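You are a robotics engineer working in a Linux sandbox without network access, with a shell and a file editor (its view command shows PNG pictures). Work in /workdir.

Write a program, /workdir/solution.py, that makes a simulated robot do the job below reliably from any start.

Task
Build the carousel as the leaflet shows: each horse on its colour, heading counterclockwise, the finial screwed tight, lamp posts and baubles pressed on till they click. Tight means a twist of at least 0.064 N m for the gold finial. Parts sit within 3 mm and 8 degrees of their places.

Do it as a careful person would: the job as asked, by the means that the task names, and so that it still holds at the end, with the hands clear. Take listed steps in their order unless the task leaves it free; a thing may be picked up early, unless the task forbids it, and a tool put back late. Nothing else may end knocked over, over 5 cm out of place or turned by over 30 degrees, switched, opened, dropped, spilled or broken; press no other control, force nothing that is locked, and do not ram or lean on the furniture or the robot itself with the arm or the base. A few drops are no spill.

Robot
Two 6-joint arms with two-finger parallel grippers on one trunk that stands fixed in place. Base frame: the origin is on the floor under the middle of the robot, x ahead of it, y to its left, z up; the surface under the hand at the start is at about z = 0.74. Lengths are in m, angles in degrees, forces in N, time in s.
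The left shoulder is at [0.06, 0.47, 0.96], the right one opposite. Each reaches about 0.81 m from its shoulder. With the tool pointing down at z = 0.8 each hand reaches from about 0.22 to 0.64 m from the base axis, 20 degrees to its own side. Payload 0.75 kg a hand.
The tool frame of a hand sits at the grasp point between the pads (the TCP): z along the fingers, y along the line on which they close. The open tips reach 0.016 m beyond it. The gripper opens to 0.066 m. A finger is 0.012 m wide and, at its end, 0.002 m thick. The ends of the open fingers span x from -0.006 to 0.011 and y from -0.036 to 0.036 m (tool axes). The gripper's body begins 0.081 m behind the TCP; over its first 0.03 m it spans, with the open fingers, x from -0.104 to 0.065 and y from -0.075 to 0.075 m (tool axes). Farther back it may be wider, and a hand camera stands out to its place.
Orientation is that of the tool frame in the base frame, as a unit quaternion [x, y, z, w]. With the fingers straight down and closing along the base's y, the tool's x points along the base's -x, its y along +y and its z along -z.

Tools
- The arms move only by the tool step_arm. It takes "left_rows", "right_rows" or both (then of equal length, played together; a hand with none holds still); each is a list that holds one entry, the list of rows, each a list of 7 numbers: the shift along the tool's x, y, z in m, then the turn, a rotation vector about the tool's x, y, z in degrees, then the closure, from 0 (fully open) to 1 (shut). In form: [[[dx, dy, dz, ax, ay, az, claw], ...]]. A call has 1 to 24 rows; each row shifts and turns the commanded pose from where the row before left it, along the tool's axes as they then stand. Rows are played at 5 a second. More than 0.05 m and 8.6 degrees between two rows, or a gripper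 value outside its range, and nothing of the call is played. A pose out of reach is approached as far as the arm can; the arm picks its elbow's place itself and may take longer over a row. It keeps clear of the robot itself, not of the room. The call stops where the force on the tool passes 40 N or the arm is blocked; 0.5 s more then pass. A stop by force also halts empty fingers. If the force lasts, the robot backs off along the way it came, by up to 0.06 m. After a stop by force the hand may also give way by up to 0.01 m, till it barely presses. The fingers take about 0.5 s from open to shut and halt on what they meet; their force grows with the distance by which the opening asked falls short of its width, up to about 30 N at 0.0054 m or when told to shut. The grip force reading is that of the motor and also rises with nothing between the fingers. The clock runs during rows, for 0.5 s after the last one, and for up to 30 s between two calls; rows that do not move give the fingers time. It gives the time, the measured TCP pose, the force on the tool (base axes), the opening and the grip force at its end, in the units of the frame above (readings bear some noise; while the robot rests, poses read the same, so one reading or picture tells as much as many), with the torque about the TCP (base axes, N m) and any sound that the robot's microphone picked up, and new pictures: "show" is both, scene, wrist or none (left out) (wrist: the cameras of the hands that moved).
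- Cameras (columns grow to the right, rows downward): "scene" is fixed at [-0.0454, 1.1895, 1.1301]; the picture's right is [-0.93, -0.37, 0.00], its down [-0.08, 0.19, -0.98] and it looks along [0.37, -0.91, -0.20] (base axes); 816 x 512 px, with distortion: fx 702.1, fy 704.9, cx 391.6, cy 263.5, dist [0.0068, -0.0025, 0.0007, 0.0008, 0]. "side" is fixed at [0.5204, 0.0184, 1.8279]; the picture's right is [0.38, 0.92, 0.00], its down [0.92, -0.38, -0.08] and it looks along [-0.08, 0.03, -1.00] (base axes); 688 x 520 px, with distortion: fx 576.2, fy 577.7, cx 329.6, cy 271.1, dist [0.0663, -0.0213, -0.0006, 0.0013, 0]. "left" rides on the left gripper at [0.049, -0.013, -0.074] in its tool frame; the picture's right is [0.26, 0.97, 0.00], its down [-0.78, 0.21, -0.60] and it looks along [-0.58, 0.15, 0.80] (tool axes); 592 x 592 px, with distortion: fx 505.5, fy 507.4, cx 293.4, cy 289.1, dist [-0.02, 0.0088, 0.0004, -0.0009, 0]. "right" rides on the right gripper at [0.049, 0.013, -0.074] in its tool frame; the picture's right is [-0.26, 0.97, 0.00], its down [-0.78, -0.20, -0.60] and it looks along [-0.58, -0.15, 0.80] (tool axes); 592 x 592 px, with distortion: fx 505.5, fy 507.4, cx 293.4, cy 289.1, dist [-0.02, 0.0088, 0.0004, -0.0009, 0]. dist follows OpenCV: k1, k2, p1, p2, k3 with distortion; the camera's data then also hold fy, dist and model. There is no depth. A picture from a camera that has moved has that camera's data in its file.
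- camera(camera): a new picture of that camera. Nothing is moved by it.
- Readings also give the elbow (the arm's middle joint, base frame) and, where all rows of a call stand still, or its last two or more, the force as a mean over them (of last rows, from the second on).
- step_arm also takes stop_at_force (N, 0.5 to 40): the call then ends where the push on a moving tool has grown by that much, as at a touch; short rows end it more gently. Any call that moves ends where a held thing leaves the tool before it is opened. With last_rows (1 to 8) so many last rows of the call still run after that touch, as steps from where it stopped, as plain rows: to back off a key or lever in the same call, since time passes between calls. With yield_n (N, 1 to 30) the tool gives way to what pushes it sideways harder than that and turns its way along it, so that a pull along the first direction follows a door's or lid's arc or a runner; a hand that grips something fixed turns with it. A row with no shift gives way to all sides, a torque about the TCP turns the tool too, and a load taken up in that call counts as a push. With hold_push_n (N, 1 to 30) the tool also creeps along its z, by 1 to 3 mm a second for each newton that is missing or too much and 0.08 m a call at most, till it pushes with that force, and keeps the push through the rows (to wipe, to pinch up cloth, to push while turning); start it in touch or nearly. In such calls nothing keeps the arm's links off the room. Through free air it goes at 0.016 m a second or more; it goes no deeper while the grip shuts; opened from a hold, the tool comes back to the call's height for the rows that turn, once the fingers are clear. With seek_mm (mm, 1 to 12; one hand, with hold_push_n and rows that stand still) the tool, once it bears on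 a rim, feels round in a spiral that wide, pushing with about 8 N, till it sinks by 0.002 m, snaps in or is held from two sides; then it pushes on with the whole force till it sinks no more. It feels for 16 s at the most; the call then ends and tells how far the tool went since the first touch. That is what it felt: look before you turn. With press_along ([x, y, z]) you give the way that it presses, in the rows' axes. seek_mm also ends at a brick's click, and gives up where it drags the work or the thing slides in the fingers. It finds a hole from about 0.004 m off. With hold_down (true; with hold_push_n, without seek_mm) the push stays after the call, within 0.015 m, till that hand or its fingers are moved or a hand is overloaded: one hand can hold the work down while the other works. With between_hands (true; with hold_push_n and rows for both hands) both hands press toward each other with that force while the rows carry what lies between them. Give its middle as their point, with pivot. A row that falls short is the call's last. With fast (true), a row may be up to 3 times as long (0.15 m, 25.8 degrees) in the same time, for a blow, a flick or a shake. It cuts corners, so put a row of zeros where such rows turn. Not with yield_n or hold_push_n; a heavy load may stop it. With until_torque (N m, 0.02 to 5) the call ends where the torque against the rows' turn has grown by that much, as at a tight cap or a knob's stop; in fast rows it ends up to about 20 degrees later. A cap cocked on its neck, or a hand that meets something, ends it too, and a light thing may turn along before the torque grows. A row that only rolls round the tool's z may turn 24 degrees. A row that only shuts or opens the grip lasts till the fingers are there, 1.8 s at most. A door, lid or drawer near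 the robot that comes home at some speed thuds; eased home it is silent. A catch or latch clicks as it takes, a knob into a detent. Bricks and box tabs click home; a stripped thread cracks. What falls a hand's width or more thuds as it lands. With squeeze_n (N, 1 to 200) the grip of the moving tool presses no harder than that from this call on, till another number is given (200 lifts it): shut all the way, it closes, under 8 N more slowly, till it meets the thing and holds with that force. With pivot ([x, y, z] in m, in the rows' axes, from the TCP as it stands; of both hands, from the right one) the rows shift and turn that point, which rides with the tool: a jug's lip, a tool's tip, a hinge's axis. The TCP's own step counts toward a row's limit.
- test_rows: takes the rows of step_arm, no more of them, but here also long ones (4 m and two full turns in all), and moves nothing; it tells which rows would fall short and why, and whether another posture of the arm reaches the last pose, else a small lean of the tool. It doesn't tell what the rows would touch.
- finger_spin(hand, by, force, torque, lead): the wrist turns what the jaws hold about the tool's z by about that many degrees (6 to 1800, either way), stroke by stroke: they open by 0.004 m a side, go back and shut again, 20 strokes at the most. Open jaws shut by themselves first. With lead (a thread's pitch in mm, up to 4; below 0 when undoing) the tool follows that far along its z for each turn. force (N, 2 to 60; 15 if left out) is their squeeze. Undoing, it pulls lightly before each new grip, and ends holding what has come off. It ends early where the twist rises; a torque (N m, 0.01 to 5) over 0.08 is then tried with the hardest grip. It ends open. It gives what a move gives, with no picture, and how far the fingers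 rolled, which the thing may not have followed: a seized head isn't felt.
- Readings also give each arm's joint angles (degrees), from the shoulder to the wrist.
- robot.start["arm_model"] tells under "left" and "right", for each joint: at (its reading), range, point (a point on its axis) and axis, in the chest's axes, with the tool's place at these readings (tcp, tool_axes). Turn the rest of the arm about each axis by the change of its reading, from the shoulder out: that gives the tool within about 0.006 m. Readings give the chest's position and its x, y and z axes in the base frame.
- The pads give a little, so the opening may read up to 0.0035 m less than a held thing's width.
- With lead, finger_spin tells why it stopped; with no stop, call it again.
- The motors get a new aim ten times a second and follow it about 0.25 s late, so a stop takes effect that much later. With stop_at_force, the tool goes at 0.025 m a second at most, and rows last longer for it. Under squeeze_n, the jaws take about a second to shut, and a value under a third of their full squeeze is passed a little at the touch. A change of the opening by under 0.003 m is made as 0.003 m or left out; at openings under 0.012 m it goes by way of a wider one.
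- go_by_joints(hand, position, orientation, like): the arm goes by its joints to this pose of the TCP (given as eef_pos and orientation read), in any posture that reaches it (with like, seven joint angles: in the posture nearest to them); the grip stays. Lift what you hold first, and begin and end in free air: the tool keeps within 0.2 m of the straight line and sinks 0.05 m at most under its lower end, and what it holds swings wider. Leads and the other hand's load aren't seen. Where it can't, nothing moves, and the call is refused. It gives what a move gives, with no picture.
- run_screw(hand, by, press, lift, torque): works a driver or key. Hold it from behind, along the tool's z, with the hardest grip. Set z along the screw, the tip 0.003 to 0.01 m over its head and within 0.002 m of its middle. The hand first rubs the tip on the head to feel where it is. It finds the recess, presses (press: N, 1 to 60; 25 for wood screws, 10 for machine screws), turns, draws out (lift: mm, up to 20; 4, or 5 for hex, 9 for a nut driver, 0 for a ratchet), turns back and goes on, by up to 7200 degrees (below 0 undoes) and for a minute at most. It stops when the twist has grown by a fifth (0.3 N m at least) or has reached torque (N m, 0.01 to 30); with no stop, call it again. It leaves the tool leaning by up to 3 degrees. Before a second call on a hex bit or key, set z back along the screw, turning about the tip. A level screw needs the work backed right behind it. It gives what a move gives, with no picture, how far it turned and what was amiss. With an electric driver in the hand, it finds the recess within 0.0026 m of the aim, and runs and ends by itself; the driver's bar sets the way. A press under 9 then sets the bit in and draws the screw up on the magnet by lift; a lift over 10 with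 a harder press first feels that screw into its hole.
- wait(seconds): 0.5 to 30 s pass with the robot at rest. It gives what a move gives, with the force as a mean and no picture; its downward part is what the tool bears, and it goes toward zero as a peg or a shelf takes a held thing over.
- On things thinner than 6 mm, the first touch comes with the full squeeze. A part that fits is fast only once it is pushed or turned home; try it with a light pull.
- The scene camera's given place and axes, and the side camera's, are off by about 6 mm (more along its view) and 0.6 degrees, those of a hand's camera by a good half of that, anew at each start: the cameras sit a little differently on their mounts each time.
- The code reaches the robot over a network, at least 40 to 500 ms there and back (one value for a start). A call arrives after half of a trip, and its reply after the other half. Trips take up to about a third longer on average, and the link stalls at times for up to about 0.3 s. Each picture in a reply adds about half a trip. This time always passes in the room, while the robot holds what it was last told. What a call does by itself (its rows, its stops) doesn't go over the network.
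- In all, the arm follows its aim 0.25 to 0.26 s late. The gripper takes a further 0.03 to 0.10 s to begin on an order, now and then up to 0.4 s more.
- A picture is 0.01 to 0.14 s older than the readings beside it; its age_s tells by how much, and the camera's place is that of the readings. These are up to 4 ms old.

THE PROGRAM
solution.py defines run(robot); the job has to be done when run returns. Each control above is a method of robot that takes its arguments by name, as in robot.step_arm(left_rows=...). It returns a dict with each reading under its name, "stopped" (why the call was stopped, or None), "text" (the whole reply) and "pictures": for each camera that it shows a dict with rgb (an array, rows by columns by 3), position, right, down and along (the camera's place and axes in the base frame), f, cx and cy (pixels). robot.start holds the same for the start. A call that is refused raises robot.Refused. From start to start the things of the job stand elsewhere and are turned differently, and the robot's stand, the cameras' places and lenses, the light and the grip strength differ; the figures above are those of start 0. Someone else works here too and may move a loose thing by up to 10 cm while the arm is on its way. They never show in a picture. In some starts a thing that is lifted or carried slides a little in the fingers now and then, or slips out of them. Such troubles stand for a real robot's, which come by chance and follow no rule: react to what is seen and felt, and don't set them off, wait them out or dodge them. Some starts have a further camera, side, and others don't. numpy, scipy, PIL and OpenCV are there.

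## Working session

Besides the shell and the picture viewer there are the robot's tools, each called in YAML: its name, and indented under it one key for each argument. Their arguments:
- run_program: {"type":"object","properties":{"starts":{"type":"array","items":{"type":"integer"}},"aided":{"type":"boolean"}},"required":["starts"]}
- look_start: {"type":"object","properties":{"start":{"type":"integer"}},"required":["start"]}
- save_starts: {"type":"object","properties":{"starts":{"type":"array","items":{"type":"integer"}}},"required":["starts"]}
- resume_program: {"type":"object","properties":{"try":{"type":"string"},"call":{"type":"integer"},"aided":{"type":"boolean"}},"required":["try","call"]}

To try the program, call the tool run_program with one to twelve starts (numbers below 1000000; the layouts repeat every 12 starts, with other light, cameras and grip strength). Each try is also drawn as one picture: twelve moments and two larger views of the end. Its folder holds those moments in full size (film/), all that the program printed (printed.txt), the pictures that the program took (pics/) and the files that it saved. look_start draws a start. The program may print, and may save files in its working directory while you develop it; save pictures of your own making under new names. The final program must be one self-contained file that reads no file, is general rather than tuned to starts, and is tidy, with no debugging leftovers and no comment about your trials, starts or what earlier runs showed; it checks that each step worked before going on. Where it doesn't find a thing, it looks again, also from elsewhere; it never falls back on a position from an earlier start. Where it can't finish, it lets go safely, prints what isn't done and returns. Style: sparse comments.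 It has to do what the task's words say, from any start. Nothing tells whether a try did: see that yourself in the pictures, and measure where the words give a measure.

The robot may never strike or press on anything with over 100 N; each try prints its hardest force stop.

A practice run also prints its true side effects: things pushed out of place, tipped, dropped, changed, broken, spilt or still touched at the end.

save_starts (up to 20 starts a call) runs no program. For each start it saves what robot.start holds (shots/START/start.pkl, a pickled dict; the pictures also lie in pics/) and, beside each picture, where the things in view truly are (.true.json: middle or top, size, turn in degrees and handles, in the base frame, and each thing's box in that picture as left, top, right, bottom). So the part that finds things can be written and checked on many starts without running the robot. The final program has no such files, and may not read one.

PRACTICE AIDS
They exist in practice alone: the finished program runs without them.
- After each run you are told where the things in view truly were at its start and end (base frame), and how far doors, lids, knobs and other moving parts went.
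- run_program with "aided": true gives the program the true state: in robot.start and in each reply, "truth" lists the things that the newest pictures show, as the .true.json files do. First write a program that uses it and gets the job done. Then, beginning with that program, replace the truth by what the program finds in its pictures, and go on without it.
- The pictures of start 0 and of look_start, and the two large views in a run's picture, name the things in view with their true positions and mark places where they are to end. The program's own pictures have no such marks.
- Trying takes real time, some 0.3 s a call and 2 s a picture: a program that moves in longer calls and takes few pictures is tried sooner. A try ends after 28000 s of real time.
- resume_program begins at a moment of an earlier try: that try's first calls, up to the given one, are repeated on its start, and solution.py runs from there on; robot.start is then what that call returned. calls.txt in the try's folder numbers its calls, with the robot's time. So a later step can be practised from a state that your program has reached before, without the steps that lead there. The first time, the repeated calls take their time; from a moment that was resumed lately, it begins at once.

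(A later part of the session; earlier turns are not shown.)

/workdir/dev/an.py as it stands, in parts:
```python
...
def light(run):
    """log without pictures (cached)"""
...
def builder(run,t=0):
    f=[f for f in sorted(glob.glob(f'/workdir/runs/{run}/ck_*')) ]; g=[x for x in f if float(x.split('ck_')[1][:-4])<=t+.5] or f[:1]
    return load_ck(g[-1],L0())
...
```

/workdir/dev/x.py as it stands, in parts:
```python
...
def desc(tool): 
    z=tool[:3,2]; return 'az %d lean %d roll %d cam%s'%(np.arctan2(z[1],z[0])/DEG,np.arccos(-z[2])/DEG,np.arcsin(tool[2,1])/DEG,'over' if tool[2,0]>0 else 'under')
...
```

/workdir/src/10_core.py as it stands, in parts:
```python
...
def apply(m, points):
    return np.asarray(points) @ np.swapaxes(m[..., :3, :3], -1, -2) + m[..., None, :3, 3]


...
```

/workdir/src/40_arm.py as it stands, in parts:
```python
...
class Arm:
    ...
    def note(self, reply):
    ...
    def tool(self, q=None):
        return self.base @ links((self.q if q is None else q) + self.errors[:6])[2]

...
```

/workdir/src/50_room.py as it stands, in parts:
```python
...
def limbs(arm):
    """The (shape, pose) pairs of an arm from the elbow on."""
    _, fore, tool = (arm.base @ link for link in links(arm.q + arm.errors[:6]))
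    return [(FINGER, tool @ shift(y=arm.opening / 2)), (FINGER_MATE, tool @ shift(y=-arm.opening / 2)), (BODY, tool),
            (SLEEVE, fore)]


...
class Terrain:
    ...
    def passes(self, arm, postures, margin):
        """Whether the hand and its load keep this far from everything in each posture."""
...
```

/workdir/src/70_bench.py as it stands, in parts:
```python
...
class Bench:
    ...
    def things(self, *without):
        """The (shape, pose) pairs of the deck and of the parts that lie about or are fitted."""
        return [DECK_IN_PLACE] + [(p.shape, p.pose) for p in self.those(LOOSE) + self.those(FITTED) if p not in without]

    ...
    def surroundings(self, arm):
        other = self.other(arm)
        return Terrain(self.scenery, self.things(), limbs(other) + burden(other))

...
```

```bash
cd /workdir/dev; cat > t73.py <<'EOF'
from an import *
run='027_start32'; b=builder(run,1521); L=light(run); a=b.arms[1]
a.note(L[875][2]); q0=a.q; print(desc(a.tool()),np.round(q0/DEG)); print(L[876][0],L[876][1]); op=a.opening
a.note(L[876][2]); q1=a.q; print(np.round(q1/DEG))
T=b.surroundings(a); tree=cKDTree(np.concatenate([apply(p,s.points) for s,p in b.things()]))
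for s in np.linspace(0,.6,13):
    a.q=q0+(q1-q0)*s; out=[]
    for sh,po in limbs(a):
        d,i=tree.query(apply(po,sh.points)); k=d.argmin(); out.append('%.0f%s>%s'%(d[k]/MM,np.round(sh.points[k]/MM).astype(int),np.round(tree.data[i[k]]/MM).astype(int)))
    print('%.2f'%s,np.round(a.tool()[:3,3]/MM),[int(T.passes(a,a.q[None],m)[0]) for m in TRAVEL_MARGINS],out[0].split('[')[0],out[1].split('[')[0],out[2])
EOF
python3 t73.py; grep " wind " /workdir/runs/027_start*/ev.txt | grep -v -- "->" | cut -c18-120
```

```text
az 1 lean 39 roll 0 camunder [ 55.  50.  38. -32.  68.  60.]
go_by_joints {'hand': 'right', 'position': [0.3347852663074377, -0.47062558620602535, 1.0559887494725304], 'orientation': [-0.00027467102762474303, 0.9995834815909825, 0.0011659916027203228, 0.028834499299605815], 'like': [-0.26, -18.200852868855623, 0.0, 109.80057365346866, 0.15, 85.09632081379794, -0.3]}
[  0. -17. 110.  -0.  85.   0.]
0.00 [ -5.   1. 177.] [1, 0, 0] 15 14 87[ 27  -1 -69]>[  0   0 161]
0.05 [  6. -28. 187.] [1, 0, 0] 14 46 88[ 34  13 -69]>[  0   0 161]
0.10 [ 15. -59. 196.] [1, 1, 1] 43 79 91[ 17  54 -72]>[  0   0 161]
0.15 [ 21. -89. 206.] [1, 1, 1] 74 103 94[ 21  77 -72]>[  0   0 161]
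0.20 [  24. -120.  214.] [1, 1, 1] 103 128 107[ 21  77 -72]>[  0   0 161]
0.25 [  26. -151.  222.] [1, 1, 1] 127 155 127[ 21  77 -72]>[  0   0 161]
0.30 [  24. -181.  230.] [1, 1, 1] 152 181 151[ 21  77 -72]>[  0   0 161]
0.35 [  21. -211.  237.] [1, 1, 1] 177 208 176[ 21  77 -72]>[  0   0 161]
0.40 [  14. -240.  244.] [1, 1, 1] 202 234 203[ 21  77 -72]>[  0   0 161]
0.45 [   6. -268.  249.] [1, 1, 1] 227 260 230[ 21  77 -72]>[  0   0 161]
0.50 [  -4. -295.  254.] [1, 1, 1] 251 286 254[ 21  77 -72]>[ -1 -60 102]
0.55 [ -17. -321.  258.] [1, 1, 1] 276 311 276[ 21  77 -72]>[-19 -71  88]
0.60 [ -31. -345.  262.] [1, 1, 1] 299 334 297[ 21  77 -72]>[-19 -71  88]
_start25/ev.txt: 679 t1313  wind right n20 az 109 lean 39 roll 0 camunder
_start26/ev.txt: 727 t1241  wind left n20 az 31 lean 39 roll 0 camunder
_start28/ev.txt: 654 t1158  wind left n13 az 0 lean 39 roll 0 camunder
_start28/ev.txt: 824 t1476  wind left n13 az -1 lean 39 roll 0 camunder
_start30/ev.txt: 624 t1146  wind left n13 az 0 lean 39 roll 0 camunder
_start30/ev.txt: 795 t1471   TROUBLE the left arm was stopped @ step screw wind glide play take_stock
_start30/ev.txt: 809 t1495  wind right n13 az 89 lean 39 roll 0 camunder
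_start31/ev.txt: 648 t1215  wind left n20 az 32 lean 39 roll 0 camunder
_start32/ev.txt: 714 t1225  wind right n13 az 92 lean 39 roll 0 camunder
_start33/ev.txt: 717 t1522  wind left n13 az -1 lean 39 roll 0 camunder
_start34/ev.txt: 695 t1390  wind right n20 az 109 lean 39 roll 0 camunder
_start35/ev.txt: 735 t1400  wind right n21 az 114 lean 39 roll 0 camunder
```

```bash
cd /workdir && wc -l src/*.py && ls runs | tail -15
```

```text
   110 src/10_core.py
   184 src/20_shapes.py
   253 src/30_vision.py
   284 src/40_arm.py
   167 src/50_room.py
    40 src/60_deck.py
   229 src/62_parts.py
   177 src/64_grips.py
    88 src/66_raking.py
   235 src/70_bench.py
   155 src/80_hands.py
   219 src/85_fitting.py
   188 src/90_builder.py
  2329 total
026_start21
026_start22
026_start23
027_start24
027_start25
027_start26
027_start27
027_start28
027_start29
027_start30
027_start31
027_start32
027_start33
027_start34
027_start35
```

```bash
cd /workdir && cat src/10_core.py src/90_builder.py
```

```text
"""Builds the toy carousel with both arms.

All poses are 4x4 matrices in the deck frame: origin in the middle of the carousel's deck, z up,
x toward the wind-up key. A part's own frame has its origin under its foot and z along its axis.
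"""
import itertools
from contextlib import suppress

import cv2
import numpy as np
from scipy.sparse.csgraph import dijkstra
from scipy.spatial import ConvexHull, cKDTree
from scipy.spatial.transform import Rotation

DEG = np.pi / 180
MM = 1e-3
X, Y, Z = 0, 1, 2
DOWN = np.array([0, 0, -1.0])
LOOSE, HELD, MISSING, FITTED = range(4)
RANDOM = np.random.default_rng(1)
norm = np.linalg.norm
inv = np.linalg.inv


class Trouble(Exception):
    """A step did not work out; it may be tried again."""


class NoWay(Trouble):
    """An arm cannot get to a posture."""


# ---------------------------------------------------------------- geometry

def turn(axis, angle):
    angle = np.asarray(angle, float)
    m = np.tile(np.eye(4), angle.shape + (1, 1))
    i, j = (axis + 1) % 3, (axis + 2) % 3
    m[..., i, i] = m[..., j, j] = np.cos(angle)
    m[..., j, i] = np.sin(angle)
    m[..., i, j] = -np.sin(angle)
    return m


def shift(x=0.0, y=0.0, z=0.0):
    p = np.stack(np.broadcast_arrays(x, y, z), -1)
    m = np.tile(np.eye(4), p.shape[:-1] + (1, 1))
    m[..., :3, 3] = p
    return m


def raised(pose, height):
    return shift(z=height) @ pose


def upright(pose):
    return shift(*pose[:3, 3]) @ turn(Z, np.arctan2(pose[1, 0], pose[0, 0]))


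def frame(rotation, position):
    m = shift(*position)
    m[:3, :3] = rotation
    return m


def twist(v):
    """The pose of a shift v[:3] and a rotation vector v[3:]."""
    return frame(Rotation.from_rotvec(v[3:]).as_matrix(), v[:3])


def untwist(m):
    return np.r_[m[:3, 3], Rotation.from_matrix(m[:3, :3]).as_rotvec()]


def nudged(m, v):
    """The pose m shifted by v[:3] and turned about its own origin by v[3:], both in outer axes."""
    return frame(Rotation.from_rotvec(v[3:]).as_matrix() @ m[:3, :3], m[:3, 3] + v[:3])


def gap(a, b):
    """The nudge that takes pose a to pose b."""
    rotation = Rotation.from_matrix(b[..., :3, :3] @ np.swapaxes(a[..., :3, :3], -1, -2))
    return np.concatenate([b[..., :3, 3] - a[..., :3, 3], rotation.as_rotvec()], -1)


def apply(m, points):
    return np.asarray(points) @ np.swapaxes(m[..., :3, :3], -1, -2) + m[..., None, :3, 3]


def unit(v):
    return v / (norm(v, axis=-1, keepdims=True) + 1e-12)


def wrap(angle, period=2 * np.pi):
    return (angle + period / 2) % period - period / 2


def between(a, b):
    """The shortest rotation vector that takes direction a to direction b."""
    axis = np.cross(a, b)
    return unit(axis) * np.arctan2(norm(axis), np.dot(a, b))


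def bell(offsets, spread):
    return np.exp(-0.5 * (offsets ** 2).sum(-1) / spread ** 2)


def combos(*ranges):
    return np.array(list(itertools.product(*ranges)), float).T


# ---------------------------------------------------------------- the leaflet

QUARTERS = turn(Z, np.arange(4) * 90 * DEG)
# The kind of part, the kind that carries it and its pose on that. The canopy is set a little ahead,
# as screwing the finial down takes up the play of the columns.
STEPS = [*((POST, None, QUARTERS[k] @ shift(47 * MM, 47 * MM)) for k in (0, 3, 1, 2)),
         *((HORSES[k], None, QUARTERS[k] @ shift(48 * MM, 0, -10 * MM) @ QUARTERS[1]) for k in (0, 1, 3, 2)),
         (LOWER, None, shift(z=-10 * MM)),
         (UPPER, LOWER, shift(z=40 * MM)),
         (CANOPY, UPPER, shift(z=50 * MM) @ turn(Z, 2.5 * DEG)),
         (FINIAL, CANOPY, shift(z=46 * MM + THREAD)),
         *((BAUBLE, CANOPY, QUARTERS[k] @ shift(54 * MM, 0, 21.7 * MM)) for k in (0, 1, 3, 2))]
AWKWARD = 7


def built_before(kind):
    """The (shape, pose) pairs of all that will stand when the last part of this kind is fetched."""
    last = max(index for index, step in enumerate(STEPS) if step[0] is kind)
    things, poses = [DECK_IN_PLACE], {None: np.eye(4)}
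    for fitted, carrier, offset in STEPS[:last]:
        poses[fitted] = poses[carrier] @ offset
        things.append((fitted.shape, poses[fitted]))
    return things


class Builder(Fitter):
    """Works through the leaflet's steps."""

    def __init__(self, robot):
        super().__init__(robot)
        self.done = self.clicks_before = 0

    def grip_cost(self, part, terrain=None):
        return best_grip(part, self.arms, terrain or self.terrain(part))[0]

    def move_aside(self, part):
        _, arm, tool, opening = best_grip(part, self.arms, self.terrain(part))
        if self.grasp(arm, part, tool, opening):
            self.set_aside(arm)

    def rake(self, part):
        """Pushes a part that no hand gets at into the open, with the foot of a horse."""
        horses = [horse for horse in self.those(LOOSE, *HORSES) if horse is not part and self.grip_cost(horse) < AWKWARD]
        if not horses:
            raise Trouble(f"no hand gets at the {part.kind.name}")
        base = self.nearer(part.middle).base[:2, 3]
        horse, arm = min(horses, key=lambda h: abs(norm(h.middle[:2] - base) - 0.45) - h.pose[2, 2]), None
        for _ in range(12):
            terrain = self.terrain(part, horse)
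            starts, shifts, costs = Raking(part, self.arms, terrain).pushes(horse.shape)
            if not len(starts):
                raise Trouble(f"the {part.kind.name} cannot be pushed")
            arm = arm or self.fetch(horse, starts[np.argsort(costs)[:8]])
            cost, index, start = best_pose(arm, starts, terrain, 0, costs)
            if not np.isfinite(cost):
                break
            self.hover(arm, start @ inv(arm.hold))
            arm.poise(raised(start, 6 * MM) @ inv(arm.hold), arm.hold[:3, 3], 1.5 * MM, 3)
            arm.land(start @ inv(arm.hold))
            arm.confirm(start @ inv(arm.hold), 4 * MM)
            arm.glide(shift(*shifts[index]) @ start @ inv(arm.hold), pace=4 * MM)
            arm.lift(HOVER)
            part.pose, part.state = shift(*shifts[index]) @ part.pose, MISSING
            self.find()
            if part.state != LOOSE or self.grip_cost(part) < AWKWARD - 2:
                break
        self.set_aside(arm)

    def open_up(self, part):
        """Makes a part easier to get at, by moving a neighbour that is in the way or else by raking it out."""
        neighbours = [p for p in self.those(LOOSE) if p is not part and self.grip_cost(p) < AWKWARD]
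        cost, _, tool, opening = best_grip(part, self.arms, self.terrain(part, *neighbours))
        if cost < AWKWARD:
            blockers = [p for p in neighbours
                        if not Terrain(self.scenery - 1, [(p.shape, p.pose)]).clears(tool[None], opening, 3 * MM)]
        else:
            blockers = [p for p in neighbours if norm(p.middle - part.middle) < 0.1]
        if blockers:
            self.move_aside(min(blockers, key=lambda p: norm(p.middle - part.middle)))
        else:
            self.rake(part)

    def make_way(self):
        """Moves the parts away that no hand would get at once the carousel is growing."""
        for _ in range(16):
            shut_in = [part for part in self.those(LOOSE)
                       if self.grip_cost(part, Terrain(self.scenery, built_before(part.kind))) > AWKWARD]
            if not shut_in:
                return
            cost, part = min(((self.grip_cost(part), part) for part in shut_in), key=lambda option: option[0])
            if cost < AWKWARD:
                self.move_aside(part)
            else:
                self.open_up(part)

    def choose(self, kind):
        """The loose part of this kind that is easiest to take."""
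        for _ in range(4):
            parts = self.those(LOOSE, kind)
            if not parts:
                raise Trouble(f"no {kind.name} is to be found")
            cost, part = min(((self.grip_cost(part), part) for part in parts), key=lambda option: option[0])
            if np.isfinite(cost):
                return part
            self.open_up(part)
        raise Trouble(f"no hand gets at the {kind.name}")

    def set_in(self, kind, seat):
        """Fetches a part and leaves it in its seat."""
        part = self.choose(kind)
        if kind in COLUMNS:
            self.examine(part)
        arm = self.fetch(part, seat.pose[None])
        self.clicks_before = self.clicks()
        goal = self.enter(arm, seat)
        if kind in (POST, BAUBLE):
            self.press(arm, arm.hold[:3, 3], goal[2, 3] - 5 * MM, self.clicks_before)
        self.let_go(arm, facing(kind.period, goal, seat.pose), FITTED)
        return part

    def step(self, kind, carrier, offset):
        """Does one step of the leaflet, or what is left of it, and checks it."""
        seat = Seat(offset, carrier and self.those(FITTED, carrier)[0])
        there = [part for part in self.those(FITTED, kind) if norm((part.pose - seat.pose)[:3, 3]) < 0.02]
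        part = there[0] if there else self.set_in(kind, seat)
        if kind in (POST, BAUBLE) and self.clicks() > self.clicks_before:
            return
        miss = self.inspect(part, seat)
        if kind is FINIAL:
            miss[2] = max(miss[2], 0)
        if norm(miss[:3]) > 2.6 * MM or norm(miss[3:5]) > 4.5 * DEG or abs(miss[5]) > 6.5 * DEG:
            part.state = LOOSE
            raise Trouble(f"the {kind.name} does not sit well")
        if kind is FINIAL:
            self.screw(part, seat)
        elif kind in (POST, BAUBLE):
            self.thumb(part)
            if self.clicks() == self.clicks_before:
                raise Trouble(f"the {kind.name} does not click")
            part.pose = seat.pose

    def recover(self):
        """Lifts the hands out of the work, empties them and looks for what is missing."""
        for arm in self.arms:
            if np.abs(arm.q - PARKED).max() > 6 * DEG:
                arm.lift(HOVER / 2 + (arm.part.kind.mouth if arm.part else 0))
        for arm in self.arms:
            if arm.part:
                self.set_aside(arm)

    def persist(self, job, *arguments, tries=9):
        for arm in self.arms:
            arm.mishaps = []
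        for attempt in range(1, tries + 1):
            try:
                if attempt > 1:
                    self.recover()
                    self.find()
                return job(*arguments)
            except Trouble as trouble:
                print(f"Trouble: {trouble}.")
                if attempt == tries:
                    raise

    def build(self):
        self.survey()
        self.persist(self.make_way)
        for step in STEPS[self.done:]:
            self.persist(self.step, *step)
            self.done += 1

    def withdraw(self):
        if any(arm.part for arm in self.arms):
            self.recover()
        for arm in sorted(self.arms, key=lambda arm: -norm(arm.tool()[:2, 3])):
            self.park(arm)


def run(robot):
    builder = Builder(robot)
    for job in (builder.build, builder.withdraw):
        try:
            job()
        except (Trouble, robot.Refused) as trouble:
            print(f"Giving up: {trouble}.")
    undone = [kind.name for kind, _, _ in STEPS[builder.done:]]
    print("Not done: " + ", ".join(undone) + "." if undone else "The carousel is built.")
```

```bash
cd /workdir && cat src/40_arm.py src/50_room.py
```

```text
# ---------------------------------------------------------------- arms

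UPPER_ARM, FOREARM, HAND = np.array([0.06, 0, 0.3]), 0.3, 0.1997
JOINT_LOW = np.array([-175, -104, 2, -175, -105, -175]) * DEG
JOINT_HIGH = np.array([175, 70, 178, 175, 126, 175]) * DEG
FULL_OPENING, PAD_END, PAD_HALF = 66 * MM, np.array([2.5, 0, 16]) * MM, 6 * MM
FRICTION = np.array([0.26, 0.85, 0.42, 0.15, 0.18, 0.3]) * DEG
COMPLIANCE = np.array([0.38, 0.29, 0.25, 0.5, 0.34, 1.75]) * DEG
JITTER = np.array([0.08, 0.2, 0.25, 0.3, 0.25, 0.3]) * DEG
RUNWAY, RUNWAY_TILTS = 9 * MM, combos(*[(-2, -1, 0, 1, 2)] * 3).T * DEG
SHOULDER, JOINT_WEIGHTS = np.eye(6)[1], np.array([1, 1, 0.8, 0.35, 0.35, 0.2])
PARKED = np.array([0, -17, 110, 0, 85, 0]) * DEG
WORKPLACE = shift(0.52, 0, 0.79)
# Spread of the joint zeros, of the camera on its bracket and of the shoulder's place beside the deck.
ERROR_SPREAD = np.r_[[2.5 * DEG] * 6, [3.5 * MM] * 3, [0.4 * DEG] * 3, 0.05, 0.05, 0.012, 0.7 * DEG, 0.7 * DEG, 3 * DEG]
READING_SPREAD = np.r_[[0.15 * MM] * 3, [0.045 * DEG] * 3]


def links(q):
    """Frames of the upper arm, the forearm and the tool, seen from the shoulder."""
    q = np.moveaxis(q, -1, 0)
    upper = turn(Z, q[0]) @ turn(Y, q[1])
    fore = upper @ shift(*UPPER_ARM) @ turn(Y, q[2])
    return upper, fore, fore @ shift(z=FOREARM) @ turn(Z, q[3]) @ turn(Y, q[4]) @ turn(Z, q[5]) @ shift(z=HAND)


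def angles(tool, near=None):
    """The joint angles of tool poses seen from the shoulder, with the wrist posture nearest to `near`."""
    wrist = tool[..., :3, 3] - HAND * tool[..., :3, 2]
    span, upper = norm(wrist, axis=-1), norm(UPPER_ARM)
    waist = np.arctan2(wrist[..., 1], wrist[..., 0])
    slope = np.arccos(wrist[..., 2] / span)
    lift = slope - np.arccos(np.clip((upper ** 2 + span ** 2 - FOREARM ** 2) / (2 * upper * span), -1, 1))
    droop = slope + np.arccos(np.clip((FOREARM ** 2 + span ** 2 - upper ** 2) / (2 * FOREARM * span), -1, 1))
    lift = lift - np.arctan2(UPPER_ARM[0], UPPER_ARM[2])
    rest = turn(Y, -droop) @ turn(Z, -waist) @ tool
    q = np.stack([waist, lift, droop - lift, np.arctan2(rest[..., 1, 2], rest[..., 0, 2]),
                  np.arccos(np.clip(rest[..., 2, 2], -1, 1)), np.arctan2(rest[..., 2, 1], -rest[..., 2, 0])], -1)
    flipped = wrap(q * (1, 1, 1, 1, -1, 1) + (0, 0, 0, np.pi, 0, np.pi))
    if near is None:
        flip = np.abs(q[..., 3]) > 110 * DEG
    else:
        flip = np.abs(wrap(flipped - near)).sum(-1) < np.abs(wrap(q - near)).sum(-1)
    return np.where(flip[..., None], flipped, q)


def sag(q):
    """How far the soft joints hang beyond their command under the arm's own weight."""
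    upper, fore, tool = links(q)
    hand = 0.1 * tool[..., :3, 2] - 0.03 * tool[..., :3, 0]
    outward = np.stack([np.cos(q[..., 0]), np.sin(q[..., 0]), 0 * q[..., 0]], -1)
    elbow, forearm, reach = ((v * outward).sum(-1) for v in (fore[..., :3, 3], FOREARM * fore[..., :3, 2], hand))
    moment = np.cross(hand, (0, 0, -1))
    pitch = (fore @ turn(Z, q[..., 3]))[..., :3, 1]
    return DEG * np.stack([0 * elbow, 3.8 * elbow + 1.5 * forearm + 0.5 * reach, 1.9 * forearm + 1.5 * reach,
                           4 * (moment * fore[..., :3, 2]).sum(-1), 2.5 * (moment * pitch).sum(-1),
                           5 * (moment * tool[..., :3, 2]).sum(-1)], -1)


def jacobian(q, point):
    """Shift and turn of a point on the tool (in tool axes) per radian of each joint."""
    poses = links(q + 1e-6 * np.eye(7, 6, -1))[2] @ shift(*point)
    return np.array([gap(poses[0], pose) for pose in poses[1:]]).T / 1e-6


def strain(q):
    """A cost for awkward postures, infinite where the arm cannot work."""
    room = np.minimum(q - JOINT_LOW, JOINT_HIGH - q).min(-1) / DEG
    bend, pitch = q[..., 2] / DEG, np.abs(q[..., 4]) / DEG
    cost = sum(most * np.clip((soft - value) / (soft - hard), 0, None) ** 2 + np.where(value < hard, np.inf, 0)
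               for value, hard, soft, most in ((room, 5, 14, 1), (bend, 29, 52, 1.5), (pitch, 13, 40, 3)))
    return cost + np.where(np.abs(q[..., 0]) > 100 * DEG, np.inf, 0)


class Arm:
    """One arm: its calibration against the deck and its moves. Joint angles q are as read."""

    def __init__(self, robot, side):
        self.robot, self.side = robot, side
        sign = 1 if side == "right" else -1
        self.signs = np.array([sign, 1, 1, sign, 1, sign])
        self.shoulder = shift(*np.add(robot.start["chest position"], robot.start["arm_model"][side]["point"][1]))
        self.whites, self.sounds, self.mishaps = [], [], []
        self.note(robot.start)
        self.aim, self.bias, self.claw = self.q - sag(self.q), np.zeros(6), 0.0
        self.command = links(self.aim)[2]
        self.bracket = inv(self.shoulder @ links(self.q)[2]) @ View(robot.start["pictures"][side]).read
        self.stand = inv(WORKPLACE) @ self.shoulder
        self.errors, self.sightings = np.zeros(18), []
        self.part = self.hold = self.run = None

    def note(self, reply):
        def read(name):
            return np.array(reply[f"{self.side}_{name}"], float)

        tool = frame(Rotation.from_quat(read("orientation")).as_matrix(), read("eef_pos"))
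        self.q = angles(inv(self.shoulder) @ tool, np.delete(read("joint angles"), 2) * DEG * self.signs)
        self.wrench, self.opening = np.r_[read("contact_force"), read("moment")], float(read("opening"))
        self.reply = reply
        self.sounds += [str(reply["heard"])] if reply.get("heard") else []

    @property
    def base(self):
        return self.stand @ twist(self.errors[12:])

    @property
    def mount(self):
        return self.bracket @ twist(self.errors[6:12])

    def tool(self, q=None):
        return self.base @ links((self.q if q is None else q) + self.errors[:6])[2]

    def held(self):
        return self.tool() @ self.hold

    def joints(self, tool, near=None):
        return angles(inv(self.base) @ tool, near) - self.errors[:6]

    def cost(self, q):
        """A cost for awkward postures and for those near one that has failed."""
        return strain(q + self.errors[:6]) + sum(3 * bell((q - bad) * JOINT_WEIGHTS, 8 * DEG) for bad in self.mishaps)

    def cameras(self, q, errors):
        return self.stand @ twist(errors[12:]) @ links(q + errors[:6])[2] @ self.bracket @ twist(errors[6:12])

    def calibrate(self, q, camera, firmness):
        """Takes in one more measured camera pose and fits the arm's errors to all of them."""
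        spread = inv(firmness) + np.diag(READING_SPREAD ** 2)
        self.sightings.append((q, camera, np.linalg.cholesky(inv(spread)).T))
        qs, cameras, weights = (np.array(v) for v in zip(*self.sightings))

        def misses(errors):
            return (weights @ gap(cameras, self.cameras(qs, errors))[..., None])[..., 0]

        trust = np.ones(len(qs))
        for _ in range(5):
            now = misses(self.errors)
            slopes = np.stack([misses(self.errors + step) - now for step in 1e-5 * np.diag(ERROR_SPREAD)], -1) / 1e-5
            slopes, now = (slopes * trust[:, None, None]).reshape(-1, 18), (now * trust[:, None]).ravel()
            self.errors = self.errors - ERROR_SPREAD * np.linalg.solve(
                slopes.T @ slopes + np.eye(18), slopes.T @ now + self.errors / ERROR_SPREAD)
            trust = 1 / np.sqrt(1 + (misses(self.errors) ** 2).sum(1) / 40)
        return norm(misses(self.errors)[-1])

    def swing(self, q):
        """Goes by the joints, straight to this posture; False if the robot refuses."""
        aim = q - sag(q) + FRICTION * np.clip((q - self.q) / FRICTION, -1, 1)
        tool = self.shoulder @ links(aim)[2]
        try:
            self.note(self.robot.go_by_joints(hand=self.side, position=tool[:3, 3].tolist(),
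                                              orientation=Rotation.from_matrix(tool[:3, :3]).as_quat().tolist(),
                                              like=np.insert(aim * self.signs / DEG, 2, 0).tolist()))
        except self.robot.Refused:
            return False
        self.aim, self.command, self.bias = aim, links(aim)[2], np.zeros(6)
        self.take_stock()
        return True

    def take_stock(self):
        """Raises Trouble if the last move lost the part or was stopped."""
        stop, part = self.reply["stopped"], self.part
        if stop:
            self.aim, self.command = self.q, links(self.q)[2]
        if part and (self.opening < MM or "left the tool" in str(stop)):
            self.release(self.held(), MISSING)
            raise Trouble(f"the {part.kind.name} slipped out of the hand")
        if stop:
            self.mishaps.append(self.q)
            raise Trouble(f"the {self.side} arm was stopped")

    def release(self, pose, state):
        self.part.pose, self.part.state = pose, state
        self.part = self.hold = None

    def play(self, aims, opening=None, **options):
        """Plays these commanded postures, one a row."""
        if opening is not None:
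            self.claw = float(np.clip(1 - opening / FULL_OPENING, 0, 1))
        path = [self.aim]
        for aim in aims:
            if np.abs(aim - path[-1]).max() > 60 * DEG:
                raise Trouble(f"the {self.side} arm cannot follow that path")
            for pieces in itertools.count(1):
                postures = np.linspace(path[-1], aim, pieces + 1)
                steps = gap(links(postures[:-1])[2], links(postures[1:])[2])
                if (norm(steps.reshape(-1, 2, 3), axis=2) < (0.045, 8.3 * DEG)).all():
                    break
            path += list(postures[1:])
        for first in range(1, len(path), 24):
            rows = []
            for self.aim in path[first:first + 24]:
                step = untwist(inv(self.command) @ links(self.aim)[2])
                shifted, turned = step[:3].round(4), (step[3:] / DEG).round(2)
                self.command = self.command @ twist(np.r_[shifted, turned * DEG])
                rows.append([*shifted.tolist(), *turned.tolist(), self.claw])
            self.note(self.robot.step_arm(**{f"{self.side}_rows": [rows]}, **options))
            self.take_stock()

    def rest(self, rows=1, opening=None, **options):
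        self.play([self.aim] * rows, opening, **options)

    def course(self, tools, pace):
        """Commands that take the tool straight through these poses, allowing for sag and friction."""
        aims, start, q = [], self.tool(), self.q
        drag = np.clip((self.aim - self.bias - q + sag(q)) / FRICTION, -1, 1)
        for tool in tools:
            step = gap(start, tool)
            count = int(max(norm(step[:3]) / pace, norm(step[3:]) / (7.7 * DEG))) + 1
            for share in np.arange(1, count + 1) / count:
                before, q = q, self.joints(nudged(start, step * share), q)
                drag = np.clip(drag + (q - before) / (0.06 * DEG), -1, 1)
                aims.append(q - sag(q) + FRICTION * drag + self.bias)
            start = tool
        return aims

    def glide(self, *tools, pace=0.02, **options):
        self.play(self.course(tools, pace), **options)

    def slacken(self, **options):
        """Takes all push off the tool."""
        self.play([self.q - sag(self.q)], **options)

    def motions(self, point):
        """How a point of the tool moves per radian of each joint."""
        return self.base[:3, :3] @ jacobian(self.q + self.errors[:6], point)[:3]

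    def give(self, force, point):
        """The change of command that makes a point of the tool push with this force."""
        return COMPLIANCE * (force @ self.motions(point))

    def land(self, tool, **options):
        """Rises and comes down on this pose with every joint sliding, so that friction acts alike each time."""
        q, drag = self.joints(tool, self.q), FRICTION * np.sign(self.run)
        here, there = self.q - sag(self.q) - drag, q - sag(q) + self.bias
        top = there - drag - 2 * self.run
        end = there + drag
        self.play([here, here - self.run / 2, top, top, end - 1.5 * self.run, end - self.run, end, end], **options)

    def confirm(self, tool, slack):
        """Raises Trouble unless the fingertips have got this near to a pose."""
        if norm(apply(self.tool() - tool, [PAD_END])) > slack:
            self.mishaps.append(self.joints(tool, self.q))
            raise Trouble(f"the {self.side} hand falls short")

    def poise(self, tool, point, tolerance, tries=4):
        """Lands on a pose in free air till a point of the tool is near enough, learning how far the joints fall short."""
        q, place = self.joints(tool, self.q), tool @ shift(*point)
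        tops = [nudged(place, np.r_[0, 0, RUNWAY, tilt]) for tilt in RUNWAY_TILTS]
        runs = q - self.joints(np.array(tops) @ shift(*-point), q)
        self.run = runs[((np.abs(runs) / JITTER).min(1) - np.abs(runs).max(1) // (8 * DEG)).argmax()]
        for attempt in range(tries):
            self.land(tool)
            self.confirm(tool, 13 * MM)
            self.bias = self.bias + (q - self.q) / (1.2 + attempt)
            if norm(apply(self.tool(), [point])[0] - place[:3, 3]) < tolerance:
                break

    def lift(self, height, pace=0.02):
        """Goes straight up, drawing in where the arm would be stretched too far, or else by the shoulder alone."""
        tool = raised(self.tool(), height)
        inward = unit(np.r_[(self.base - tool)[:2, 3], 0])
        tools = shift(*np.outer(inward, np.arange(0, height, 3 * MM))) @ tool
        aims = self.course([tools[np.argmax(self.joints(tools, self.q)[:, 2] + self.errors[2] > 22 * DEG)]], pace)
        if np.abs(np.diff([self.aim, *aims], axis=0)).max() > 30 * DEG:
            aims = [self.aim - SHOULDER * (2 * height + 2 * FRICTION)]
        self.play(aims)

    def locate(self, view):
        """Gives a view of this arm its camera's pose and the fingers that stand in it."""
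        tool = self.tool(view.q)
        view.pose = tool @ self.mount
        view.screens = [(FINGER, tool @ shift(y=view.opening / 2)), (FINGER_MATE, tool @ shift(y=-view.opening / 2))]

    def look(self):
        self.rest(show="wrist")
        view = View(self.reply["pictures"][self.side])
        view.arm, view.q, view.opening = self, self.q, self.opening
        self.locate(view)
        white = view.white_point()
        if white is not None and self.part is None:
            self.whites.append(white)
        view.classify(np.median(self.whites or [(4.9, 4.85, 4.8)], 0))
        return view

# ---------------------------------------------------------------- room to move

CELL = 1.5 * MM
CORNER = np.array([-0.45, -0.8])
FLOOR_PLAN = CORNER + CELL * np.moveaxis(np.mgrid[:600, :1068], 0, -1)
TRAVEL_MARGINS = np.array([3, 10, 20]) * MM


def hand_points():
    """Points on a fingertip, on the rest of that finger and on the hand's body, in tool axes."""
    body = prism(oblong(-20, 22, -77, 77), -98, -72, BLACK) + prism(oblong(20, 64, -25, 25), -93, -69, BLACK)
    body += prism(oblong(-113, -65, -22, 22), -134, -98, BLACK) + prism(oblong(-65, 20, -25, 25), -130, -90, BLACK)
    body += hull(np.c_[oblong(-38, 22, -40, 40), [-135] * 4], np.c_[oblong(-24, 22, -77, 77), [-98] * 4], BLACK)[:4]
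    body += lathe([(38, -240), (38, -130, BLACK)], 12)
    tip = np.r_[FINGER.vertices, FINGER.points]
    finger = np.r_[FINGER.vertices, Shape([(c / MM, BLACK) for c in FINGER.corners], 9).points]
    return tip[tip[:, 2] > -8 * MM], finger[finger[:, 2] <= -8 * MM], Shape(body, 15)


TIP_POINTS, FINGER_POINTS, BODY = hand_points()
BODY_POINTS = BODY.points
SLEEVE = Shape(lathe([(0, 0), (40, 0, BLACK), (40, 330), (0, 330)], 8), 22)


def limbs(arm):
    """The (shape, pose) pairs of an arm from the elbow on."""
    _, fore, tool = (arm.base @ link for link in links(arm.q + arm.errors[:6]))
    return [(FINGER, tool @ shift(y=arm.opening / 2)), (FINGER_MATE, tool @ shift(y=-arm.opening / 2)), (BODY, tool),
            (SLEEVE, fore)]


def burden(arm):
    return [(arm.part.shape, arm.tool() @ arm.hold)] if arm.part else []


def cells(points):
    return np.clip(((points[..., :2] - CORNER) / CELL + 0.5).astype(int), 0, np.array(FLOOR_PLAN.shape[:2]) - 1)


def stamp(heights, shape, pose):
    """Raises the height map to cover a shape."""
    points = apply(pose, np.r_[shape.points, shape.vertices])
    np.maximum.at(heights, tuple(cells(points).T), points[:, 2])


class Terrain:
    """A height map of everything that the hands must stay clear of, and the things that hang above it."""

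    def __init__(self, heights, things=(), hanging=()):
        self.heights, self.widened = heights.copy(), {}
        for shape, pose in things:
            stamp(self.heights, shape, pose)
        self.hanging = hanging and cKDTree(np.concatenate([apply(pose, shape.points[:600]) for shape, pose in hanging]))

    def height(self, points, margin):
        size = 2 * round(margin / CELL) + 1
        if size not in self.widened:
            self.widened[size] = cv2.dilate(self.heights, cv2.getStructuringElement(cv2.MORPH_ELLIPSE, (size, size)))
        index = cells(points)
        return self.widened[size][index[..., 0], index[..., 1]]

    def headroom(self, poses, points, margin):
        """For each pose, the least height of its points over all that lies within the margin of them."""
        rooms = [np.zeros(0)]
        for first in range(0, len(poses), 400):
            placed_points = apply(np.float32(poses[first:first + 400]), np.float32(points))
            rooms.append((placed_points[..., 2] - self.height(placed_points, margin)).min(1))
        return np.concatenate(rooms)

    def clears(self, tools, opening, extra=0.0):
        """Whether the hand is free at each of these poses; extra widens its margins."""
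        free = np.ones(len(tools), bool)
        for points, margin, lift in ((TIP_POINTS, 1.5 * MM, -1.5 * MM), (FINGER_POINTS, 3 * MM, 0)):
            points = points + (0, opening / 2, 0)
            free[free] = self.headroom(tools[free], np.r_[points, points * (1, -1, 1)], margin + extra) > lift
        free[free] = self.headroom(tools[free], BODY_POINTS, 9 * MM + extra) > 5 * MM + extra
        return free

    def passes(self, arm, postures, margin):
        """Whether the hand and its load keep this far from everything in each posture."""
        fingers = np.r_[FINGER.vertices, FINGER_POINTS] + (0, arm.opening / 2, 0)
        points = np.r_[fingers, fingers * (1, -1, 1), BODY_POINTS]
        if arm.part:
            points = np.r_[points, apply(arm.hold, arm.part.shape.points[:400])]
        tools = arm.tool(postures)
        free = (self.headroom(tools, points, margin) > margin) & self.spares(arm, postures)
        if self.hanging:
            sleeves = arm.base @ links(postures[free] + arm.errors[:6])[1]
            limb = np.concatenate([apply(tools[free], points[::2]), apply(sleeves, SLEEVE.points)], 1)
            free[free] = np.isinf(self.hanging.query(limb, distance_upper_bound=margin + 12 * MM)[0]).all(1)
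        return free

    def spares(self, arm, postures):
        """Whether the forearm is free in each posture."""
        return self.headroom(arm.base @ links(postures + arm.errors[:6])[1], SLEEVE.points, 15 * MM) > 5 * MM


def detours(arm, q):
    """Postures above and behind this one."""
    lifted = q - np.array([6, 14, 26])[:, None] * DEG * SHOULDER
    backed = arm.joints(shift(z=np.array([0.01, 0.04, 0.06])) @ arm.tool(q) @ shift(z=np.array([-0.04, -0.04, -0.1])), q)
    return np.r_[lifted, backed, [np.r_[q[0], PARKED[1:5], q[5]]]]


def travel(arm, goal, terrain):
    """Takes the arm to a posture by its joints, round what is in the way."""
    def level(postures):
        return sum(terrain.passes(arm, postures, margin) for margin in TRAVEL_MARGINS)

    def blocked(a, b):
        path = np.linspace(a, b, 3 + int(norm((b - a) * JOINT_WEIGHTS) / (1.2 * DEG)))
        from_ends = norm(arm.tool(path)[:, None, :3, 3] - arm.tool(ends)[:, :3, 3], axis=2)
        needed = np.minimum((end_levels + np.maximum(from_ends // (20 * MM) - 1, -0.5)).min(1), len(TRAVEL_MARGINS))
        return (level(path) < np.floor(needed)).any()

    ends = np.array([arm.q, goal])
    end_levels = level(ends)
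    nodes = np.r_[detours(arm, arm.q), detours(arm, goal)]
    share = RANDOM.uniform(0, 1, (80, 1))
    scatter = RANDOM.normal((0, -12, 0, 0, 0, 0), (14, 14, 20, 25, 25, 25), (80, 6)) * DEG
    nodes = np.r_[nodes, share * arm.q + (1 - share) * goal + scatter]
    nodes = nodes[arm.cost(nodes) < 6]
    nodes = np.r_[ends, nodes[terrain.passes(arm, nodes, TRAVEL_MARGINS[-1])]]
    lengths = norm((nodes - nodes[:, None]) * JOINT_WEIGHTS, axis=2) + 20 * DEG
    here, checked, refusals = 0, set(), 0
    for _ in range(300):
        costs, onward = dijkstra(lengths, indices=1, return_predecessors=True)
        if not np.isfinite(costs[here]):
            break
        route = [here]
        while route[-1] != 1:
            route.append(onward[route[-1]])
        a, b = next((leg for leg in zip(route, route[1:]) if leg not in checked), route[:2])
        if (a, b) not in checked:
            checked.add((a, b))
            if not blocked(nodes[a], nodes[b]):
                continue
        elif swing_far(arm, nodes[b]):
            if b == 1:
                return
            here = b
            continue
        elif (refusals := refusals + 1) > 3:
            break
        lengths[a, b] = lengths[b, a] = np.inf
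    arm.mishaps.append(goal)
    raise NoWay(f"the {arm.side} arm finds no free way")


def swing_far(arm, goal, depth=2):
    """Swings to a posture, by halves where the robot refuses the whole way."""
    return arm.swing(goal) or depth > 0 and swing_far(arm, (arm.q + goal) / 2, depth - 1) and swing_far(
        arm, goal, depth - 1)


def viewpoints(arm, target, distances, terrain, margin):
    """Postures from which the arm's camera sees the target past its load: the postures, their lines of sight and costs."""
    azimuth, lean, spin, distance = combos(range(0, 360, 30), (8, 22, 36, 50, 64), range(0, 360, 30), distances)
    cameras = turn(Z, azimuth * DEG) @ turn(Y, np.pi - lean * DEG) @ turn(Z, spin * DEG) @ arm.mount
    sights = cameras[:, :3, :3] @ unit(np.array([-0.33 * arm.signs[0], -0.15, 1] if arm.part else [0, 0, 1]))
    cameras[:, :3, 3] = target - sights * distance[:, None]
    q = arm.joints(cameras @ inv(arm.mount))
    cost = arm.cost(q)
    good = np.isfinite(cost)
    good[good] = terrain.passes(arm, q[good], margin)
    return q[good], sights[good], cost[good]
```

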